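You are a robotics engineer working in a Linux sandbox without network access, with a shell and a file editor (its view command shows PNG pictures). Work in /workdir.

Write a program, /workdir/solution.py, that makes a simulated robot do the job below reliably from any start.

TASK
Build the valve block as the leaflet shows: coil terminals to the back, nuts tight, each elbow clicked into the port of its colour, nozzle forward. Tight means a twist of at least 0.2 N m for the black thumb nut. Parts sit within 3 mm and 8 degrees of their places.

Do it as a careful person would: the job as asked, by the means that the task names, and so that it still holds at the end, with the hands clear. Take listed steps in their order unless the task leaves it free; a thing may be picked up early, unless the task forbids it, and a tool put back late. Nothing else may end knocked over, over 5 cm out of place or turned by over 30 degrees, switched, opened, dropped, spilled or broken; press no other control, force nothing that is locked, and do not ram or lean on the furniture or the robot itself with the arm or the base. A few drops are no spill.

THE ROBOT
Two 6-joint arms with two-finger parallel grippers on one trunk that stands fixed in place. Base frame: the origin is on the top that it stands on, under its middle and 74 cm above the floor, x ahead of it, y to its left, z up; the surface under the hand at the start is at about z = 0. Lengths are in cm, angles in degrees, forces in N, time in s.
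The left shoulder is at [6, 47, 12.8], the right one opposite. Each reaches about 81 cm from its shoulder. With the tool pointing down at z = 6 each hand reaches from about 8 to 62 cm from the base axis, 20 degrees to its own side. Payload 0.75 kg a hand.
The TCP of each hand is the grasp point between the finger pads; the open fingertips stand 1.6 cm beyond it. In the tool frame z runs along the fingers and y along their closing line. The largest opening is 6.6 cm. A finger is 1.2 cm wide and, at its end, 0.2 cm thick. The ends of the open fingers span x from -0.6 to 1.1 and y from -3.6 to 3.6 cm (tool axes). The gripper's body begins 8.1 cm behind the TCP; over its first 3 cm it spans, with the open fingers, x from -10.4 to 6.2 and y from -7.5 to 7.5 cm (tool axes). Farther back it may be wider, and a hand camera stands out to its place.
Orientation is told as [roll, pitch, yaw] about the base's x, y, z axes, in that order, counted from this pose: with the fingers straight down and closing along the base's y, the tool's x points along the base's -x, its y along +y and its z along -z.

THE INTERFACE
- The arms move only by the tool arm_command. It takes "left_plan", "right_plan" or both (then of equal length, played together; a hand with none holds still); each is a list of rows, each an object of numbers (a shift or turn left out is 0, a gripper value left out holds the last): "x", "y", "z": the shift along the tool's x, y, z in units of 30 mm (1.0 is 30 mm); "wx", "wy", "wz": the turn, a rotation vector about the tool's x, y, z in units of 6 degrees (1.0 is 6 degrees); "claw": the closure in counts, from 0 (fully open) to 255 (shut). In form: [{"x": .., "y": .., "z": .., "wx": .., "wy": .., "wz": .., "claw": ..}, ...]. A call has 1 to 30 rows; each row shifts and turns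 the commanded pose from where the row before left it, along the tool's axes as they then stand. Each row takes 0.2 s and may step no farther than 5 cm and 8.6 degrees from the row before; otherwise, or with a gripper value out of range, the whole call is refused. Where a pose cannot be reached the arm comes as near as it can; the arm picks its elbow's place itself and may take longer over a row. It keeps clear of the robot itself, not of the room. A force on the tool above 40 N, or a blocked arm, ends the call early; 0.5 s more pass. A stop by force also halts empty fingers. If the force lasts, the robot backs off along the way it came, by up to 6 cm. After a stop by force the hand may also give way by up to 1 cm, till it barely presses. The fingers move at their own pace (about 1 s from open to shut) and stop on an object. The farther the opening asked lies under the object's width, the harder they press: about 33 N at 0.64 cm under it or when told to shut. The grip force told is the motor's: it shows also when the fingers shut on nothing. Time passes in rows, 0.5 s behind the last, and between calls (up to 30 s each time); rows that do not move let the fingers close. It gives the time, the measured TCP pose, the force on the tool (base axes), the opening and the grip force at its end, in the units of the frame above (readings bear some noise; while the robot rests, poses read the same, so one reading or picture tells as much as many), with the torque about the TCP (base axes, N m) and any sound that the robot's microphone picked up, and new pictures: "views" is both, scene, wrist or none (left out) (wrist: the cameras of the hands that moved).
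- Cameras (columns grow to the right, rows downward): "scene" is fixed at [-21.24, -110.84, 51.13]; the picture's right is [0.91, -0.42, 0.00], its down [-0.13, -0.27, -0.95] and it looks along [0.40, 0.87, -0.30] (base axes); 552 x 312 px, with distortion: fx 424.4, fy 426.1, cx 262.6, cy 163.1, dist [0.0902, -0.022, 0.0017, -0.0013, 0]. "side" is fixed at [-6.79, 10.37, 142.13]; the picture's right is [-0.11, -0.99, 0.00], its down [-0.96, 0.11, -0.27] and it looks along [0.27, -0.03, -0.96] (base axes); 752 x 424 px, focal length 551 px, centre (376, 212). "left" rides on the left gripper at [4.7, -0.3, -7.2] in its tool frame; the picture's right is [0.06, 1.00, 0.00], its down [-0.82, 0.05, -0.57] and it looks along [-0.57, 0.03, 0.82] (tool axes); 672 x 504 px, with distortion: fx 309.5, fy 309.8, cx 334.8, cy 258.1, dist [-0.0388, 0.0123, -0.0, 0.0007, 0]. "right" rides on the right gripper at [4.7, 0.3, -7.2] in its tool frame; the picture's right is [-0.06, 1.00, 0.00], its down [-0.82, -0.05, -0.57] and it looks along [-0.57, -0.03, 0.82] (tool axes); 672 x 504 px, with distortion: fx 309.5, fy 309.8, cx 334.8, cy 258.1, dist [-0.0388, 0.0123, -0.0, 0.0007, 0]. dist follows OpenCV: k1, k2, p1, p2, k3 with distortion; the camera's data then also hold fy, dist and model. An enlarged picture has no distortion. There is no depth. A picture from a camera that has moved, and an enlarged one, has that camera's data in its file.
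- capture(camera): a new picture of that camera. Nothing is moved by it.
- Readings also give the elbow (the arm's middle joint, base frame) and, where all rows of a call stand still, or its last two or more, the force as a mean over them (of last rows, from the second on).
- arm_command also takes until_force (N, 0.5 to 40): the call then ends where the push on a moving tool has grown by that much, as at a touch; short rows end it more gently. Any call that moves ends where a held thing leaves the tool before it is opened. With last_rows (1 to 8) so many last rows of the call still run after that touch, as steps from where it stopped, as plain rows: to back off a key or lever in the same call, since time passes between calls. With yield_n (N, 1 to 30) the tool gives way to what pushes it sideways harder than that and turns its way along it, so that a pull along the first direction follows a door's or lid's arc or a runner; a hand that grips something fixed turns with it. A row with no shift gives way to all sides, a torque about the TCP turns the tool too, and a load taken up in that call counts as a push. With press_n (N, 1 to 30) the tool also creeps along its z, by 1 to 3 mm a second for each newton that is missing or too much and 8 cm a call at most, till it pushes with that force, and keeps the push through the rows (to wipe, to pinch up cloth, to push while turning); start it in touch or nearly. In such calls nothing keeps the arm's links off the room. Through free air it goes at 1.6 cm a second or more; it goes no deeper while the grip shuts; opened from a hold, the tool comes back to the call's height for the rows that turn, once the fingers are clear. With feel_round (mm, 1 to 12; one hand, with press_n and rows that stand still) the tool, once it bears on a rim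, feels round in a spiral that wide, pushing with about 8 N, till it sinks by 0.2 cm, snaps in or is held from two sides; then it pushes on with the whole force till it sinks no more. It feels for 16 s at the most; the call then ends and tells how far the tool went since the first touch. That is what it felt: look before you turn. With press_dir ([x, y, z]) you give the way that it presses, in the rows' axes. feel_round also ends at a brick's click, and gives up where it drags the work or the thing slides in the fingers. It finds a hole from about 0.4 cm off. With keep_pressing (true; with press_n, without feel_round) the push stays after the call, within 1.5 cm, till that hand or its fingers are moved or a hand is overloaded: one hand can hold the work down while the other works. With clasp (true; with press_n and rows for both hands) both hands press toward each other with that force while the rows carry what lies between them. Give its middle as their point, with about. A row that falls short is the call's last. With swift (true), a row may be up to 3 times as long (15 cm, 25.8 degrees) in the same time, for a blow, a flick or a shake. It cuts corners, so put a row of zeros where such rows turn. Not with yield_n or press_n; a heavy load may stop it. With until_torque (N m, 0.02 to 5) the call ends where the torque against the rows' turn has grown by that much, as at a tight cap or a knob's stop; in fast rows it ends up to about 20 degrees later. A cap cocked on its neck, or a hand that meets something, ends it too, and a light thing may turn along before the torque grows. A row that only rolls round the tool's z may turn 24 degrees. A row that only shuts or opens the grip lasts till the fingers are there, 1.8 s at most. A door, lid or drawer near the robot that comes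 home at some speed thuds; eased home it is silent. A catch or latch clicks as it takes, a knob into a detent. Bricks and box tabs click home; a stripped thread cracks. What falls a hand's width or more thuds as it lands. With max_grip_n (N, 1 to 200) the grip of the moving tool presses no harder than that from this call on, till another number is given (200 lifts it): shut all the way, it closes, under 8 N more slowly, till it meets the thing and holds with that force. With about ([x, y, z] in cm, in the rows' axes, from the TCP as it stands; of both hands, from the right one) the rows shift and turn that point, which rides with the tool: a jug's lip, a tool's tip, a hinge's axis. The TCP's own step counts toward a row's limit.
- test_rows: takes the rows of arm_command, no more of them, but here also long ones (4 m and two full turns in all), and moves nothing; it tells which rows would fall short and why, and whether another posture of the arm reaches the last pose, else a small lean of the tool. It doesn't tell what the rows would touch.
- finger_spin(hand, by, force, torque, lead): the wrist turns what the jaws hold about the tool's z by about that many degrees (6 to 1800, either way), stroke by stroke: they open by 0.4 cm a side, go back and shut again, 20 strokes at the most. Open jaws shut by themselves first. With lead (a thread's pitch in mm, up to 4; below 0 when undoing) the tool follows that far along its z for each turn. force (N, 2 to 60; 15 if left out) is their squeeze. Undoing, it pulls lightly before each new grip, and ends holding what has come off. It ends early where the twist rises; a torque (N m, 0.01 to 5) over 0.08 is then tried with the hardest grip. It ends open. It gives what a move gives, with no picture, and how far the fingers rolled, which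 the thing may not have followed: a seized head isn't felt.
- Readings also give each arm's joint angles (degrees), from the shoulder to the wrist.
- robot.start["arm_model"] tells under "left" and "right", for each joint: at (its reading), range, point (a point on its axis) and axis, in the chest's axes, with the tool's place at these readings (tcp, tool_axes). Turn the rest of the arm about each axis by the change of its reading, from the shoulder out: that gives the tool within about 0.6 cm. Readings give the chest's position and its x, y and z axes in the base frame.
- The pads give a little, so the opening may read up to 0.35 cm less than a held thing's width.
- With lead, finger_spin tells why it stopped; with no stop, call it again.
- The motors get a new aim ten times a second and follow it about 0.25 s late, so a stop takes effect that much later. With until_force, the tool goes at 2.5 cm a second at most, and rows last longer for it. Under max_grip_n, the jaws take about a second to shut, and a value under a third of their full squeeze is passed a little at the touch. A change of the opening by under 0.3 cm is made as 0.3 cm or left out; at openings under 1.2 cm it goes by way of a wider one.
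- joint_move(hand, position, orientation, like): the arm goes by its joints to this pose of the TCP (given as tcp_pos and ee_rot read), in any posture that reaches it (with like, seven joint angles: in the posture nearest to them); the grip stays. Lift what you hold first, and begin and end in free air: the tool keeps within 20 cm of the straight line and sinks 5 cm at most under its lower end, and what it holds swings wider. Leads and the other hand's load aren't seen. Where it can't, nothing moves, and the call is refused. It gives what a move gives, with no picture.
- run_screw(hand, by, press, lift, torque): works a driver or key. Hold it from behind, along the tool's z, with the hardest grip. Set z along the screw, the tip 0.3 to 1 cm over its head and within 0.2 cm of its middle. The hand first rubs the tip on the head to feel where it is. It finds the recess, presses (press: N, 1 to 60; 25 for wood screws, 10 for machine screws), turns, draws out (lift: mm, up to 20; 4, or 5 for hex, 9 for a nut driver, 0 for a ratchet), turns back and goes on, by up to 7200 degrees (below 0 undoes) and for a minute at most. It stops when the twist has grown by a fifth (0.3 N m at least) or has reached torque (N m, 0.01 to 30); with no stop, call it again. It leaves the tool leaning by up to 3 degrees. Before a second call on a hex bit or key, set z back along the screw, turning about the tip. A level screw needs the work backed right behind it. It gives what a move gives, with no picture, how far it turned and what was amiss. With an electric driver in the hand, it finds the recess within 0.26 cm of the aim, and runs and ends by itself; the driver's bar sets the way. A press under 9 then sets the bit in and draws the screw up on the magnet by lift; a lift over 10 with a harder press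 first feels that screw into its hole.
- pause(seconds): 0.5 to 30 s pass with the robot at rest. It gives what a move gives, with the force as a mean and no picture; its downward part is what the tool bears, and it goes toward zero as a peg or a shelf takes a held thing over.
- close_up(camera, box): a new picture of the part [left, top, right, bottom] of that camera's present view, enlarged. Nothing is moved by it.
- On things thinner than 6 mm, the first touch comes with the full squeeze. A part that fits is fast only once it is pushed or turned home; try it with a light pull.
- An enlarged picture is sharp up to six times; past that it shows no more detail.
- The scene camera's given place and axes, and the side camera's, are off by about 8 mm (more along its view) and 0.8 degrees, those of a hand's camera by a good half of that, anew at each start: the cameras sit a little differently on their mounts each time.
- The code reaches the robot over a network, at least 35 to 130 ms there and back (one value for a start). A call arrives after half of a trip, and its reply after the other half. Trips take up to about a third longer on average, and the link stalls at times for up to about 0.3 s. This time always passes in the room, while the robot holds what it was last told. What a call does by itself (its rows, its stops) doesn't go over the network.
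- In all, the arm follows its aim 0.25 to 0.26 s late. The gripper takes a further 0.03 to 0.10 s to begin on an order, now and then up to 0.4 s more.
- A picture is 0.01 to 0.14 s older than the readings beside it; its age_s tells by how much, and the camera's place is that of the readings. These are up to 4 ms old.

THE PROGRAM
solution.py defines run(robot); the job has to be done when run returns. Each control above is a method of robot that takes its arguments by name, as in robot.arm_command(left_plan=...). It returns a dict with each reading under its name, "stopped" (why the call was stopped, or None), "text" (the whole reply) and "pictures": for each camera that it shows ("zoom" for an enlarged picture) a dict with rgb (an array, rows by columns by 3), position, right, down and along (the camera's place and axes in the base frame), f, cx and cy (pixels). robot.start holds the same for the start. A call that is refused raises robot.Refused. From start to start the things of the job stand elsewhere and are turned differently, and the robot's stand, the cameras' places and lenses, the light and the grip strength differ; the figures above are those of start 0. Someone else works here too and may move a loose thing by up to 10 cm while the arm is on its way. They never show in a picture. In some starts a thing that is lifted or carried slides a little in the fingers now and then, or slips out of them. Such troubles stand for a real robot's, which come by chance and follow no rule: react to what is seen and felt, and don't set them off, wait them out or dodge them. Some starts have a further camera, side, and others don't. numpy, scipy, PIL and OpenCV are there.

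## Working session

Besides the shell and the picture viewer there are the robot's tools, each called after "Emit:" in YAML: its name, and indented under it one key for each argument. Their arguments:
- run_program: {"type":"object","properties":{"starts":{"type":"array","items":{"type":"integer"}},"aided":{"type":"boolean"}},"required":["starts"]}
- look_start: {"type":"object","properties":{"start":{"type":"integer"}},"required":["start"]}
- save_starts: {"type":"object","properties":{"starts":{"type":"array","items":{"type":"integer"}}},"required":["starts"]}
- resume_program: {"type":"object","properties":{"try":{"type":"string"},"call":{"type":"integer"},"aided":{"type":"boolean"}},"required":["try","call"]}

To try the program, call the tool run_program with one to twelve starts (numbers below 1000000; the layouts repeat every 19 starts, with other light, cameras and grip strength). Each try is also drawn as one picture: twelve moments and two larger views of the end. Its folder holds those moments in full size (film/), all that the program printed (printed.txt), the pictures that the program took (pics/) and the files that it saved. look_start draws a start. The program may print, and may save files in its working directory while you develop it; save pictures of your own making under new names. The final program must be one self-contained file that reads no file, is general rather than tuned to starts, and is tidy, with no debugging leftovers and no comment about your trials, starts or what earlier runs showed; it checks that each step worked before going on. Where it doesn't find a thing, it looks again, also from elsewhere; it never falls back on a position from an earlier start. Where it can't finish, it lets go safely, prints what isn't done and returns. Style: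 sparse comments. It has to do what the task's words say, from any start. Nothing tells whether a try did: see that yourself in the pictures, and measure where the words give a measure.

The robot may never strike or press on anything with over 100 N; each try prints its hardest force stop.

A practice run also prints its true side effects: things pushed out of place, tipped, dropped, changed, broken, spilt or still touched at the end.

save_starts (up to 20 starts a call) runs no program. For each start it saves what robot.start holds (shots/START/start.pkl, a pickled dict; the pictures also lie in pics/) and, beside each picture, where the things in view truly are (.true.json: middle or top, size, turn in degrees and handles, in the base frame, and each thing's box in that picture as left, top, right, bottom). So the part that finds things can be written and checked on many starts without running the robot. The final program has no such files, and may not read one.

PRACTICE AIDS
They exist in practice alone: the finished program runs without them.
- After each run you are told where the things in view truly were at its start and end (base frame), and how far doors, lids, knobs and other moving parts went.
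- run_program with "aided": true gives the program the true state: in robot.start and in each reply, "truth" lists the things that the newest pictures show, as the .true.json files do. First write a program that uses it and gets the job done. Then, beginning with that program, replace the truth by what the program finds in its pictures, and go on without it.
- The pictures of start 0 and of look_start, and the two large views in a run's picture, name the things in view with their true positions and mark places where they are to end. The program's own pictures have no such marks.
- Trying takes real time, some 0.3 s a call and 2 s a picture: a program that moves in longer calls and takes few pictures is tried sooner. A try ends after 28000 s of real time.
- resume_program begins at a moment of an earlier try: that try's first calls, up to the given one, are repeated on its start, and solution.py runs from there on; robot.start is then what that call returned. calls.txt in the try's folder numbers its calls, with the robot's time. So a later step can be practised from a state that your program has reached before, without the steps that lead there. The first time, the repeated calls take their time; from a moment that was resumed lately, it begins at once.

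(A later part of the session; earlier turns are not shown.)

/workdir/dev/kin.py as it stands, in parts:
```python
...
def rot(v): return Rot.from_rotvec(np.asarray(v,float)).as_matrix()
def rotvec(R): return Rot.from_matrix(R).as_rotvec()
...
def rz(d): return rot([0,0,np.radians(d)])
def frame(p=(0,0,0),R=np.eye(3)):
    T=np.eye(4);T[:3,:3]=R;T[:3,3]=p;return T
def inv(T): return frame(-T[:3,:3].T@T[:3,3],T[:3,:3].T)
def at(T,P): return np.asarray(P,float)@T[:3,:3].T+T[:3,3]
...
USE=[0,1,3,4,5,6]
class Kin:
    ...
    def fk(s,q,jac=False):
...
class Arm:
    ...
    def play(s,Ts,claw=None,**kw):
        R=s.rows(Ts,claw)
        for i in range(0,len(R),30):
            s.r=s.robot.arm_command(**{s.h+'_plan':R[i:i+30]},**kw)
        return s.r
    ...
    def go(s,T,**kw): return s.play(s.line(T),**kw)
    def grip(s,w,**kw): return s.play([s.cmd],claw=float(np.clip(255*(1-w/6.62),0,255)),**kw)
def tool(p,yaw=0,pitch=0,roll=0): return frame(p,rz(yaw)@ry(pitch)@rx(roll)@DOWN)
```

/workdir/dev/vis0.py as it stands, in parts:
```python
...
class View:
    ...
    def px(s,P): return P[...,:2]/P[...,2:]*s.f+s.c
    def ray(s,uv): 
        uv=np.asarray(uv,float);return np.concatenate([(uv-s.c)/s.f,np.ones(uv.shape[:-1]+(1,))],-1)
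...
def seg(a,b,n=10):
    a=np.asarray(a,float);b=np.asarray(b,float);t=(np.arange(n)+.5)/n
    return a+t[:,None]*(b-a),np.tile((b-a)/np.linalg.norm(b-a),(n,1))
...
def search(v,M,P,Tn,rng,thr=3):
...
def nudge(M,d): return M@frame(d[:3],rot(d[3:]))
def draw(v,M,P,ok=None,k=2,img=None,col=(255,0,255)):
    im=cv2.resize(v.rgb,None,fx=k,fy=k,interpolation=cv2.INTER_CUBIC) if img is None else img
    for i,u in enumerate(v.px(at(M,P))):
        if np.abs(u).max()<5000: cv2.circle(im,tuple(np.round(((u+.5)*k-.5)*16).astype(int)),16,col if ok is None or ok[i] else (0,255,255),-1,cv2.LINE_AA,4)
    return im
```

View /tmp/a.png

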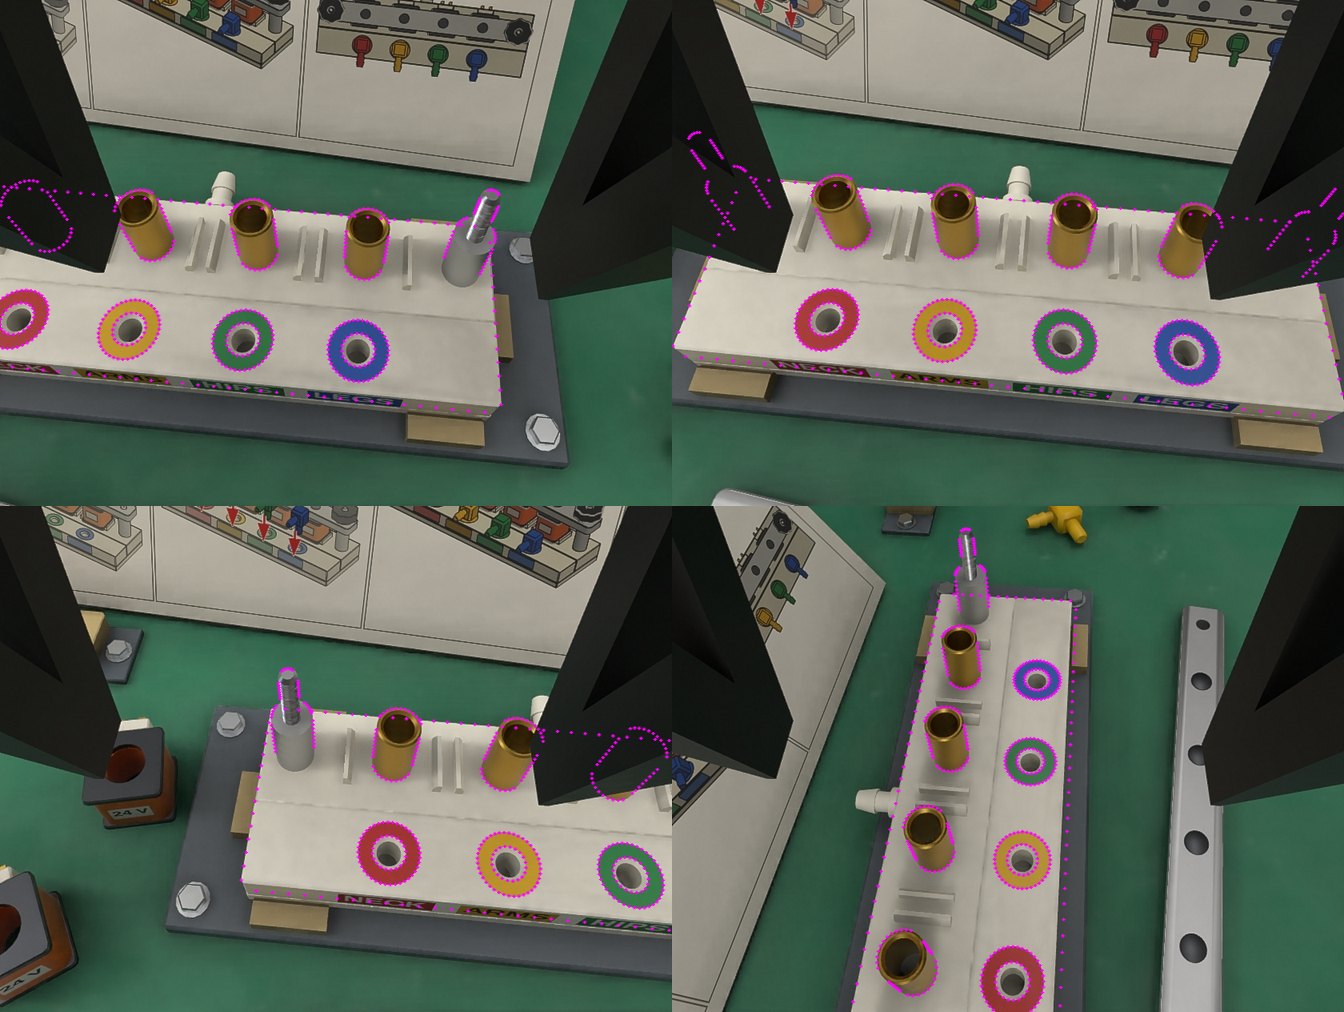

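```bash
cd /workdir/dev; cat > cal1.py <<'E'
from vis0 import *
from scipy.optimize import least_squares
np.set_printoptions(precision=3,suppress=True,linewidth=200)
D=pickle.load(open('ba2.pkl','rb'));start=pickle.load(open('../shots/1/start.pkl','rb'))
for h in('left','right'):
    k=Kin(start,h);d=[(l,M,View(l['pic']).T) for l,M in D if l['h']==h and l['z']==1]
    mounts=np.array([np.r_[(inv(l['T'])@Tc)[:3,3],np.degrees(rotvec((inv(l['T'])@Tc)[:3,:3]))] for l,M,Tc in d]);print(mounts.mean(0),mounts.std(0))
    print('q diff',np.array([l['q']-np.array(l['r'][h+'_joint angles'])[USE] for l,M,Tc in d]).std(0))
    def res(x,mode):
        out=[]
        for l,M,Tc in d:
            q=l['q'];T,J=k.fk(q,True);g=J[2]*57.3/30
            qq=q+x[:6]+(x[12:18]*g if mode>0 else 0)
            C=k.fk(qq)@inv(l['T'])@Tc@frame(x[6:9],rot(np.radians(x[9:12])))
            W=C@M;out.append(np.r_[(W[:3,3]-[31.4+x[18],x[19],x[20]])*10,np.degrees(rotvec(W[:3,:3]))*3])
        return np.r_[np.concatenate(out),x[:6]*.1,x[6:9]*1,x[9:12]*1,x[12:18]*.1,x[18:]*[1,10,10]]
    for mode in(0,1):
        r=least_squares(res,np.zeros(21),args=(mode,));e=r.fun[:6*len(d)].reshape(-1,6)
        print(h,mode,r.x,'rms mm/3deg',e.std(0))
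    print(e/[1,1,1,3,3,3])
E
python3 cal1.py
```

```text
[  4.662  -0.367  -7.197 -28.042 -26.418  83.613] [0.066 0.064 0.025 0.049 0.043 0.03 ]
q diff [0.036 0.066 0.155 0.025 0.101 0.045]
left 0 [-0.115 -0.026  0.288 -0.294 -2.165  1.342 -0.281  0.401  0.273 -0.05   0.157  0.12  -0.    -0.     0.    -0.    -0.    -0.     0.57  -0.01   0.002] rms mm/3deg [0.237 0.278 0.239 0.227 0.42  0.132]
left 1 [-0.074 -0.291  0.414 -0.295 -2.289  1.381 -0.287  0.438  0.22  -0.049  0.166  0.124 -0.    -0.137 -0.046  0.233  0.438  0.005  0.53  -0.009  0.018] rms mm/3deg [0.253 0.248 0.218 0.184 0.38  0.167]
[[ 0.355 -0.559  0.112 -0.008  0.103  0.042]
 [-0.51   0.485 -0.204 -0.114  0.098  0.055]
 [ 0.186 -0.209  0.049  0.05   0.161  0.039]
 [-0.307  0.303 -0.03   0.026  0.073  0.005]
 [-0.234  0.06  -0.33  -0.057 -0.212 -0.079]
 [ 0.025  0.027  0.228 -0.014  0.15  -0.06 ]
 [ 0.244  0.067 -0.071  0.101 -0.071  0.016]
 [ 0.133  0.094 -0.235 -0.004  0.029 -0.026]
 [-0.011 -0.068 -0.213  0.099  0.016 -0.079]
 [ 0.128 -0.112  0.195 -0.058  0.161 -0.07 ]
 [-0.322 -0.26  -0.039  0.03  -0.246  0.025]
 [ 0.179 -0.018  0.385  0.037 -0.024  0.021]
 [ 0.189  0.105  0.327  0.074  0.062  0.105]]
[  4.745   0.302  -7.194 -26.824 -28.502  90.202] [0.019 0.019 0.013 0.05  0.041 0.031]
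q diff [0.034 0.061 0.118 0.043 0.092 0.041]
right 0 [-0.075 -0.024 -0.262  0.536  0.51  -0.971  0.338  0.076 -0.338 -0.129 -0.022 -0.069  0.    -0.     0.    -0.    -0.     0.    -0.452  0.022  0.007] rms mm/3deg [0.14  0.156 0.206 0.141 0.379 0.142]
right 1 [-0.089  0.14  -0.158  0.537  0.534 -0.985  0.331  0.074 -0.34  -0.133 -0.011 -0.062  0.     0.081  0.149  0.018 -0.244  0.004 -0.439  0.021  0.004] rms mm/3deg [0.133 0.172 0.168 0.156 0.374 0.142]
[[-0.198 -0.079 -0.329 -0.053 -0.019  0.018]
 [ 0.146 -0.179  0.221 -0.022 -0.153 -0.05 ]
 [-0.045 -0.052  0.054 -0.03  -0.223 -0.024]
 [ 0.273  0.179 -0.058  0.051 -0.001  0.037]
 [-0.003 -0.14   0.084  0.038  0.002  0.083]
 [-0.071  0.06   0.229 -0.086 -0.205 -0.035]
 [-0.12   0.069  0.147 -0.029 -0.061 -0.056]
 [-0.168  0.101 -0.003 -0.076 -0.058 -0.021]
 [-0.001  0.078  0.034 -0.094 -0.098 -0.063]
 [-0.038 -0.376 -0.345 -0.057  0.159 -0.02 ]
 [-0.084  0.163  0.013  0.07  -0.018 -0.034]
 [ 0.104  0.309  0.018  0.023  0.123 -0.056]
 [ 0.16   0.079 -0.022 -0.058  0.197  0.076]]
```

```bash
cd /workdir/dev; cat > e3.py <<'E'
CAL={'left':np.array([-0.115,-0.026,0.288,-0.294,-2.165,1.342,-0.281,0.401,0.273,-0.05,0.157,0.12,.57]),'right':np.array([-0.075,-0.024,-0.262,0.536,0.51,-0.971,0.338,0.076,-0.338,-0.129,-0.022,-0.069,-.452])}
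def camT(p): return frame(p['position'],Rot.from_matrix(np.c_[p['right'],p['down'],p['along']]).as_matrix())
def run(robot):
    L=Arm(robot,'left');R=Arm(robot,'right');log=[]
    for a in(L,R): a.mount=inv(a.T)@camT(robot.start['pictures'][a.h])
    def true_cam(a):
        x=CAL[a.h];return frame([-x[12],0,0])@a.k.fk(a.q+x[:6])@a.mount@frame(x[6:9],rot(np.radians(x[9:12])))
    def snap(a,tag,P=None,z=3,c=None):
        a.play([a.cmd]*2)
        if P is not None:
            p=at(inv(true_cam(a)),P);c=p[:2]/p[2]*310+[335,258]
        c=np.clip(c,[336/z,252/z],[672-336/z,504-252/z])
        r=robot.close_up(camera=a.h,box=[float(v) for v in(c[0]-336/z,c[1]-252/z,c[0]+336/z,c[1]+252/z)])
        log.append(dict(tag=tag,h=a.h,z=z,T=a.T,q=a.q,C=true_cam(a),pic=r['pictures']['zoom'],op=a.r[a.h+'_opening']))
    def views(a,tag,P,yaws,z=4,h=5,back=(0,)):
        P=np.array(P,float)
        a.go(tool([P[0],P[1],14],yaws[0]))
        for y in yaws:
            for b in back:
                a.go(tool(P+[0,0,h]+rz(y)@[b,0,0],y));snap(a,tag,P,z)
        a.go(tool([P[0],P[1],14],0))
    R.go(tool([30,-35,22]))
    views(L,'plunger',[15.7,8.2,1.4],[0,-90],5,5,(3.5,0,-4))
    views(L,'coil',[25.3,18.4,1.4],[35,-10,-55,-100,-145],3,6,(1,-4))
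    views(L,'tube',[32.25,6,5.7],[0],5,6,(4.7,0))
    views(L,'port',[28.95,6,3],[0],5,9,(4.7,0))
    views(L,'stud',[32.25,9.6,7.5],[0],5,5,(2,-4))
    views(L,'bar',[22.6,7.7,.9],[0,-90],4,6,(3,-3))
    L.go(tool([22,15,15]))
    for w in(6.6,4,2.8,1.6,1.0,0):
        L.grip(w);snap(L,'fing',None,1,[336,252]);snap(L,'fing',None,2,[336,220])
    L.grip(6.6)
    L.go(tool([22,20,15],-90))
    views(R,'elbow',[28.2,-18.5,.8],[0,45,90,135,-45],4,6,(2,-4))
    views(R,'nut',[23,-22.1,.8],[0,90],4,6,(4,-3))
    views(R,'rack',[36.7,-26.7,2],[0],1.5,9,(2,-4))
    R.go(tool([22,-5,16],0));R.grip(2.8)
    L.go(tool([22,25,16],-90));L.go(tool([22,27,16],-90,-50))
    for y in(0,45,90):
        R.go(tool([22,-5,16],y));snap(L,'body',[22,-5,24],1.5);snap(L,'tip',[22,-5,18],4)
    pickle.dump(log,open('log.pkl','wb'))
E
cat kin.py e3.py > ../solution.py
```

```text
(no output)
```

Emit:
run_program:
  starts: [1]

```text
start 1: the program ran to its end; ended at 180 s after 197 calls; force stops 0; side effects: none; picture: runs/007_start1/film.png
truly, at the start (base frame, cm): valve plunger middle [26.5, 33.8, 1.4], turned -108.0 degrees; valve coil middle [25.3, 18.4, 1.4], turned -55.0 degrees; valve plunger middle [30.5, 39.3, 1.4], turned 126.0 degrees; valve coil middle [31.3, 15.9, 1.4], turned -78.0 degrees; valve plunger middle [15.7, 8.2, 1.4], turned 39.0 degrees; valve coil middle [23.6, 27.7, 1.4], turned 110.0 degrees; valve plunger middle [21.3, 22.9, 1.4], turned 137.0 degrees; valve coil middle [12.1, 33.2, 1.4], turned 133.0 degrees; clamp bar middle [21.4, -1.9, 0.5], turned -97.0 degrees; red hose elbow middle [50.0, -24.5, 0.8], turned -163.0 degrees; yellow hose elbow middle [28.2, -18.5, 0.8], turned 64.0 degrees; green hose elbow middle [29.3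, -39.4, 0.8], turned 141.0 degrees; blue hose elbow middle [46.0, -31.2, 0.8], turned 111.0 degrees; black thumb nut middle [31.2, -26.2, 0.8], turned -132.0 degrees; black thumb nut middle [23.0, -22.1, 0.8], turned -179.0 degrees; air manifold middle [31.4, 0.0, 4.6], turned -90.0 degrees
truly, at the end (base frame, cm): valve plunger middle [26.5, 33.8, 1.4], turned -108.0 degrees; valve coil middle [25.3, 18.4, 1.4], turned -55.0 degrees; valve plunger middle [30.5, 39.3, 1.4], turned 126.0 degrees; valve coil middle [31.3, 15.9, 1.4], turned -78.0 degrees; valve plunger middle [15.7, 8.2, 1.4], turned 39.0 degrees; valve coil middle [23.6, 27.7, 1.4], turned 110.0 degrees; valve plunger middle [21.3, 22.9, 1.4], turned 137.0 degrees; valve coil middle [12.1, 33.2, 1.4], turned 133.0 degrees; clamp bar middle [21.4, -1.9, 0.5], turned -97.0 degrees; red hose elbow middle [50.0, -24.5, 0.8], turned -163.0 degrees; yellow hose elbow middle [28.2, -18.5, 0.8], turned 64.0 degrees; green hose elbow middle [29.3, -39.4, 0.8], turned 141.0 degrees; blue hose elbow middle [46.0, -31.2, 0.8], turned 111.0 degrees; black thumb nut middle [31.2, -26.2, 0.8], turned -132.0 degrees; black thumb nut middle [23.0, -22.1, 0.8], turned -179.0 degrees; air manifold middle [31.4, 0.0, 4.6], turned -90.0 degrees
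```

```bash
cd /workdir; cat > lm.py <<'E'
import sys,pickle,numpy as np,cv2
from PIL import Image
def grid(ims,out,cols=3,sc=1):
    ims=[cv2.resize(np.ascontiguousarray(i),(int(672*sc),int(504*sc)),interpolation=cv2.INTER_AREA) for i in ims]
    while len(ims)%cols: ims.append(ims[0]*0)
    Image.fromarray(np.vstack([np.hstack(ims[i:i+cols]) for i in range(0,len(ims),cols)])).save(out)
E
python3 - <<'E'
from lm import *
import glob
L=pickle.load(open(sorted(glob.glob('runs/*/log.pkl'))[-1],'rb'))
g=lambda *t:[l['pic']['rgb'][::-1,::-1] for l in L if l['tag'] in t]
grid(g('plunger')[:3]+g('tube','port','stud')+g('bar')[:3],'/tmp/a.png',4,.58)
grid(g('elbow')[:8]+g('nut')[:2]+g('rack'),'/tmp/b.png',4,.58)
grid(g('body','tip'),'/tmp/c.png',2,.9)
E
```

```text
(no output)
```

View /tmp/a.png

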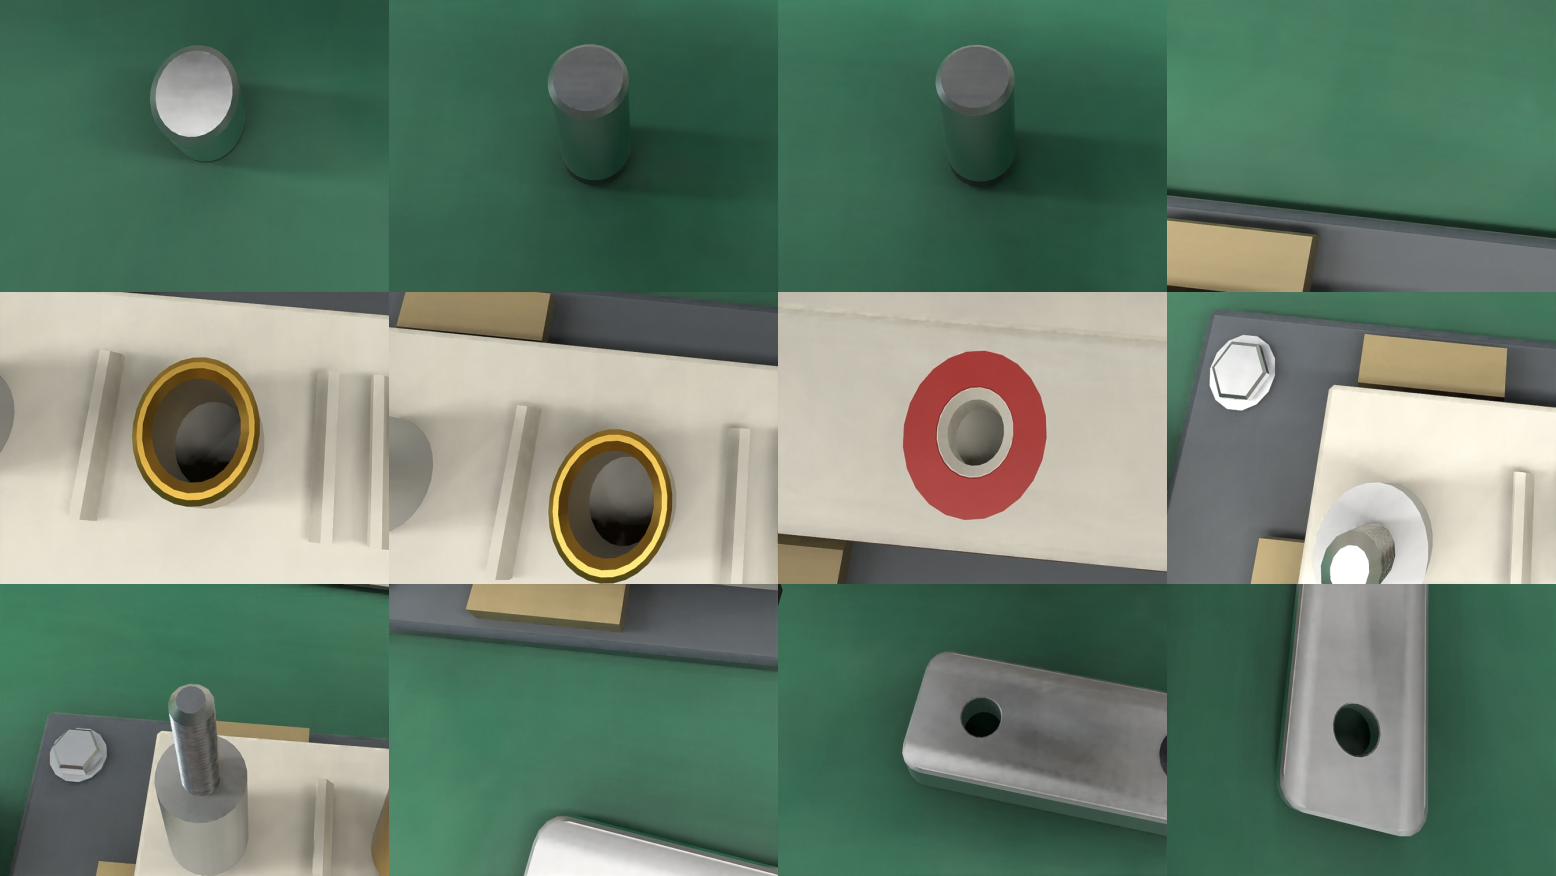

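View /tmp/b.png

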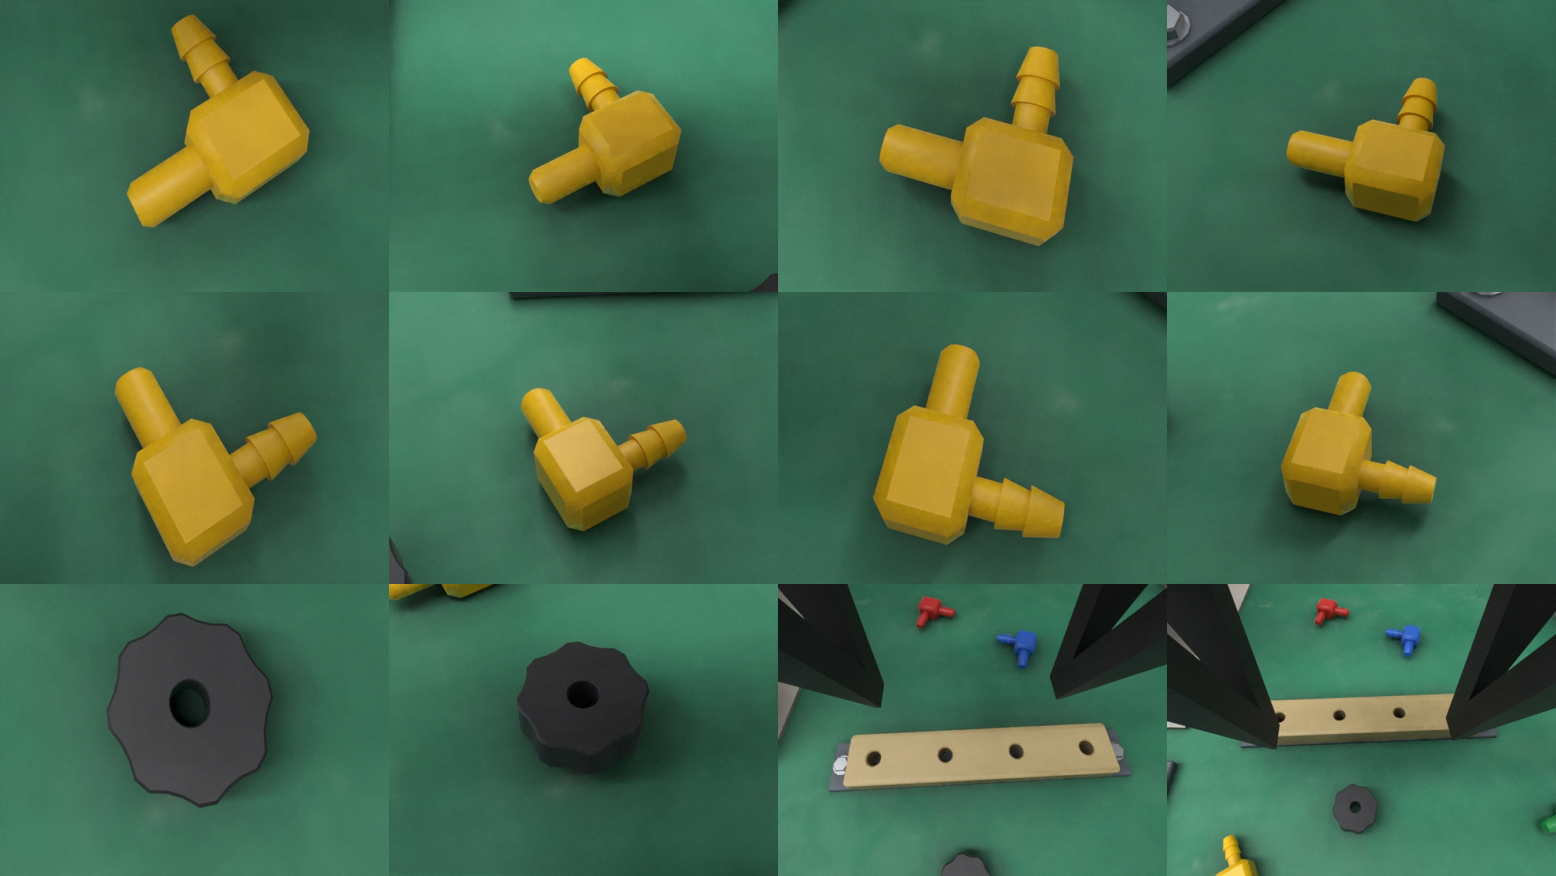

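View /tmp/c.png

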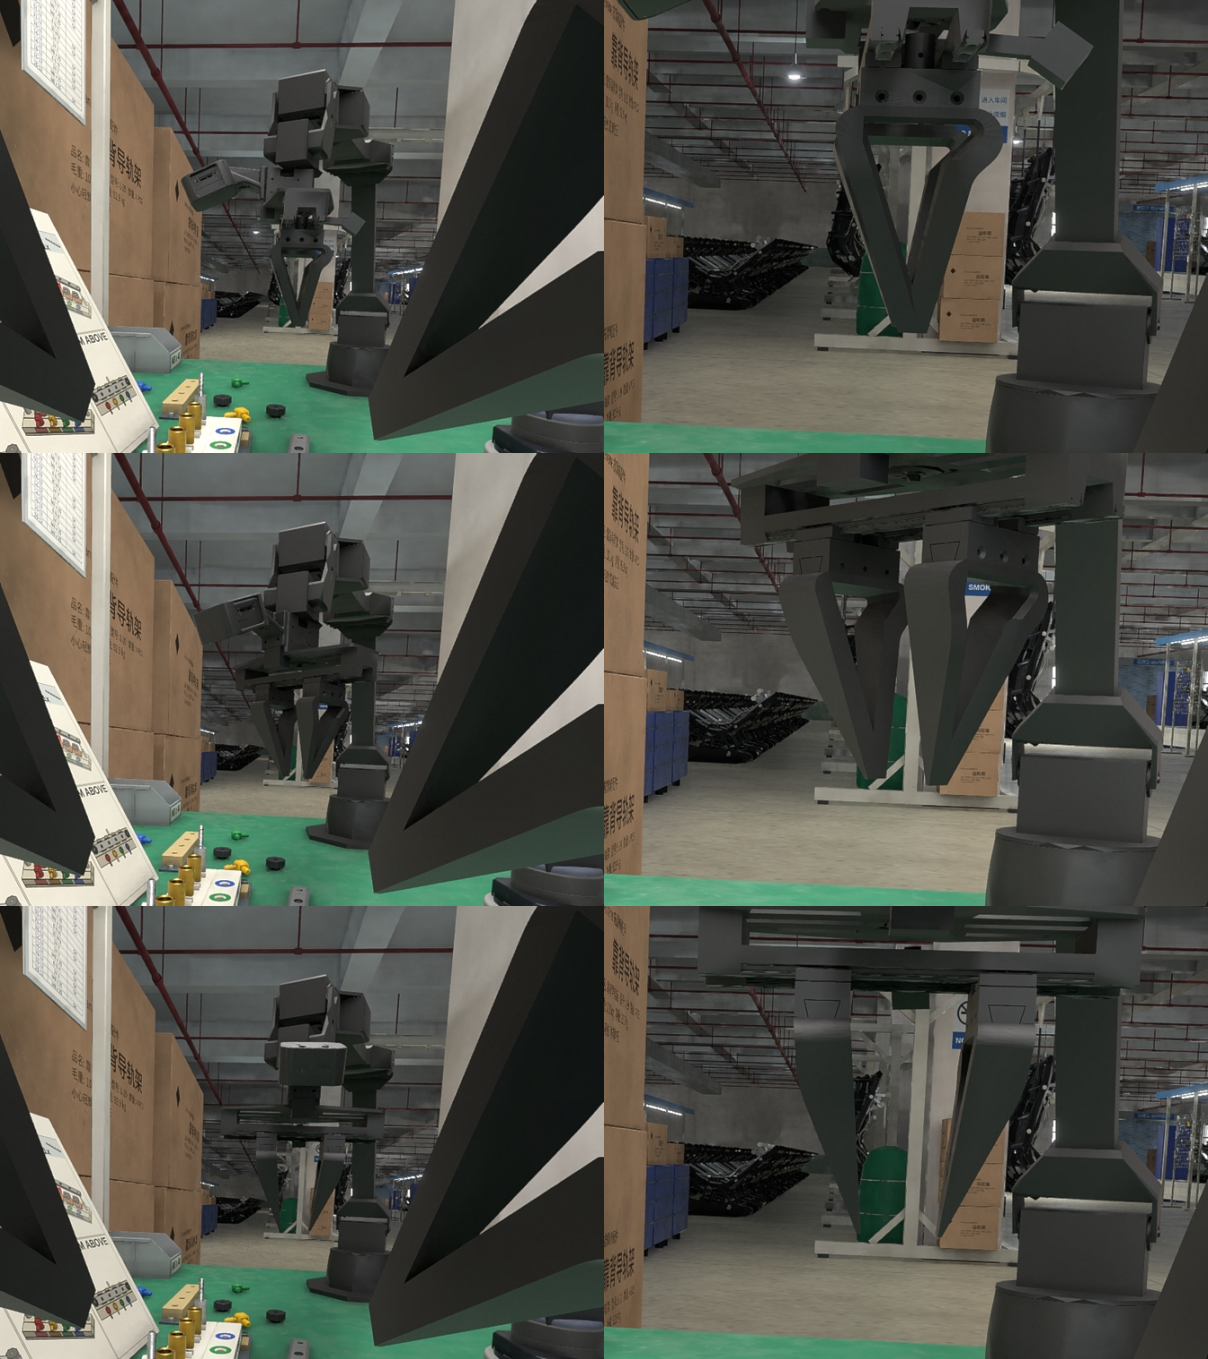

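```bash
cd /workdir; python3 - <<'E'
from lm import *
import glob
L=pickle.load(open('runs/007_start1/log.pkl','rb'))
g=lambda *t:[l['pic']['rgb'][::-1,::-1] for l in L if l['tag'] in t]
f=[(255*(i/255.)**.6).astype(np.uint8) for i in g('fing')]
grid([f[0],f[4],f[5],f[8],f[9],f[11]],'/tmp/a.png',3,.75)
grid(g('coil')[:8],'/tmp/b.png',4,.58)
print([l['op'] for l in L if l['tag']=='fing'])
E
```

```text
[6.6, 6.6, 4.0, 4.0, 2.79, 2.79, 1.61, 1.61, 0.99, 0.99, 0.0, 0.0]
```

View /tmp/a.png

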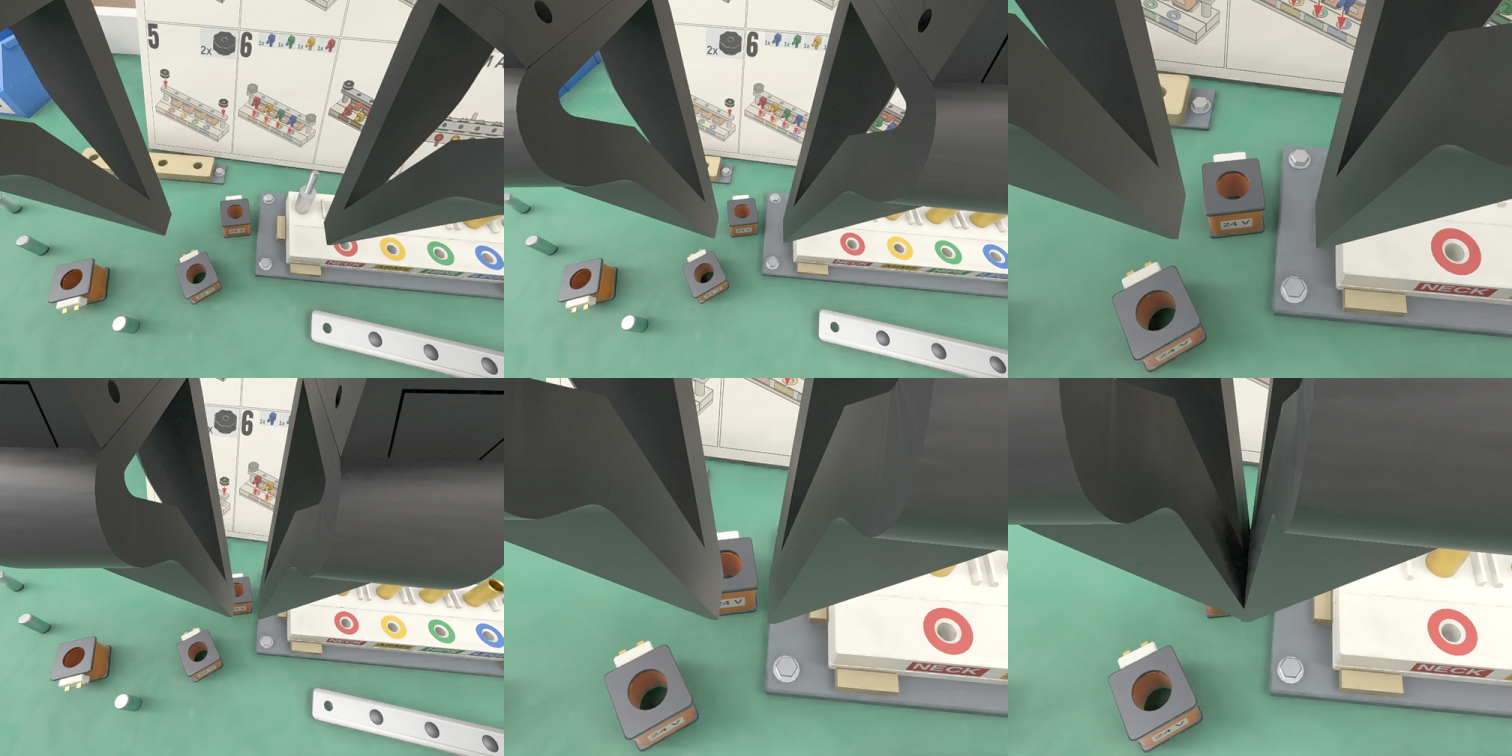

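View /tmp/b.png

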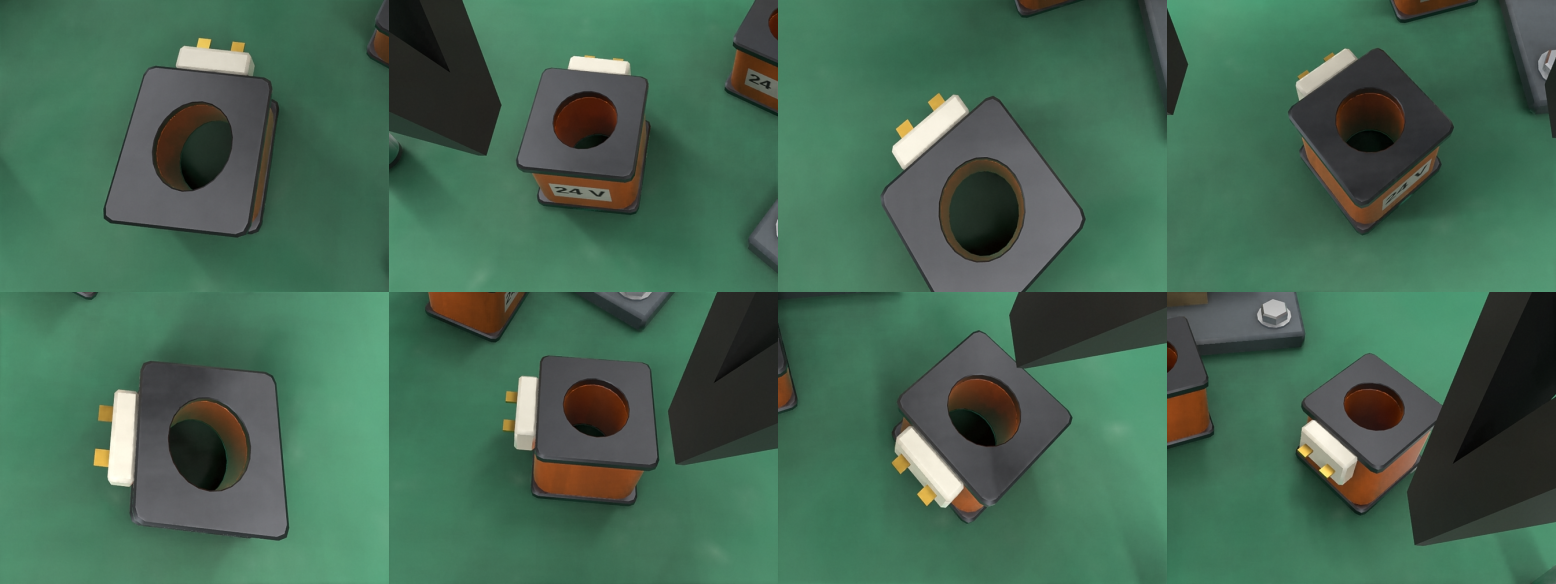

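```bash
cd /workdir/dev; cat > ba3.py <<'E'
from vis0 import *
from scipy.optimize import least_squares
import sys;sys.path.append('..')
from lm import grid
np.set_printoptions(precision=3,suppress=True,linewidth=200)
L=pickle.load(open('../runs/007_start1/log.pkl','rb'))
x=np.array([-0.281,0.401,0.273,-0.05,0.157,0.12])
View.dark=0
F=[(l,View(l['pic'])) for l in L if l['tag']=='fing']
l,v=F[0];mount=inv(l['T'])@v.T;print(mount)
mount=mount@frame(x[:3],rot(np.radians(x[3:])));print(mount)
def model(p,w):
    E=[]
    for s in(-1,1):
        A=[p['x0'],s*w/2,p['zt']];B=[p['x1'],s*w/2,p['zt']];B2=[p['x1'],s*(w/2+p['t0']),p['zt']]
        E+=[seg(A,[p['xa'],s*(w/2+p['ya']),-3],30),seg(A,B,8),seg(B,B2,2),seg(B2,[p['xb'],s*(w/2+p['yb']),-3],30)]
    return np.vstack([e[0] for e in E]),np.vstack([e[1] for e in E])
par=dict(x0=-.35,x1=.85,zt=1.6,t0=.2,xa=-1.6,ya=.15,xb=2.1,yb=1.9)
F=[f for f in F if f[0]['op']>1.2]
keys=list(par);d=np.zeros(6);M=inv(mount)
for rng in(14,10,6,4,3,2):
    C=[search(v,nudge(M,d),*model(par,l['op']),rng*l['z']) for l,v in F]
    def f(x):
        p=dict(zip(keys,x[6:]))
        return np.r_[np.concatenate([((v.px(at(nudge(M,x[:6]),model(p,l['op'])[0][ok]))-q[ok])*n[ok]).sum(1) for (l,v),(q,n,ok) in zip(F,C)]),x[:6]*[1e3,0,1e3,0,1e4,0]]
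    r=least_squares(f,np.r_[d,[par[k] for k in keys]],loss='cauchy',f_scale=rng/4);d=r.x[:6];par=dict(zip(keys,r.x[6:]))
print(np.median(np.abs(r.fun)),d,{k:round(float(a),3) for k,a in par.items()})
grid([draw(v,nudge(M,d),model(par,l['op'])[0],k=1)[::-1,::-1] for l,v in F[:6]],'/tmp/a.png',3,.75)
# gripper body by back-projection on plane y=-5
l=[l for l in L if l['tag']=='body'][0];v=View(l['pic']);H=v.rgb.shape[0]
for nm,u in dict(tip=(298,327),d405a=(190,208),d405b=(183,178),d405c=(222,193),d405d=(213,162),cam=(356,234),cam2=(366,222),rail1=(277,222),rail2=(322,222),vl=(272,256),vr=(332,256),motl=(270,122),motr=(310,122),topl=(280,80),topr=(330,75)).items():
    uv=[671-u[0]/.9,(503-u[1]/.9)*H/504];r=l['C'][:3,:3]@v.ray(uv);c=l['C'][:3,3];P=c+r*(-5-c[1])/r[1];print(nm,np.round([22-P[0],16-P[2]],1))
E
python3 ba3.py
```

```text
[[ 0.061 -0.817 -0.573  4.66 ]
 [ 0.998  0.05   0.035 -0.402]
 [ 0.001 -0.574  0.819 -7.182]
 [ 0.     0.     0.     1.   ]]
[[ 0.061 -0.817 -0.574  4.159]
 [ 0.998  0.048  0.037 -0.653]
 [-0.003 -0.575  0.818 -7.189]
 [ 0.     0.     0.     1.   ]]
0.15185422489828276 [ 0.    -0.127  0.    -0.    -0.     0.002] {'x0': -0.258, 'x1': 0.753, 'zt': 1.64, 't0': 0.164, 'xa': -1.877, 'ya': 0.445, 'xb': 1.677, 'yb': 2.203}
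tip [0.4 1.9]
d405a [-10.6  -9.4]
d405b [-11.4 -12.3]
d405c [ -7.5 -10.9]
d405d [ -8.5 -13.8]
cam [ 5.5 -7.3]
cam2 [ 6.3 -8.4]
rail1 [-2.1 -8.3]
rail2 [ 2.2 -8.4]
vl [-2.4 -5. ]
vr [ 3.3 -5.1]
motl [ -3.2 -17.6]
motr [  0.6 -17.6]
topl [ -2.4 -21.3]
topr [  2.2 -21.8]
```

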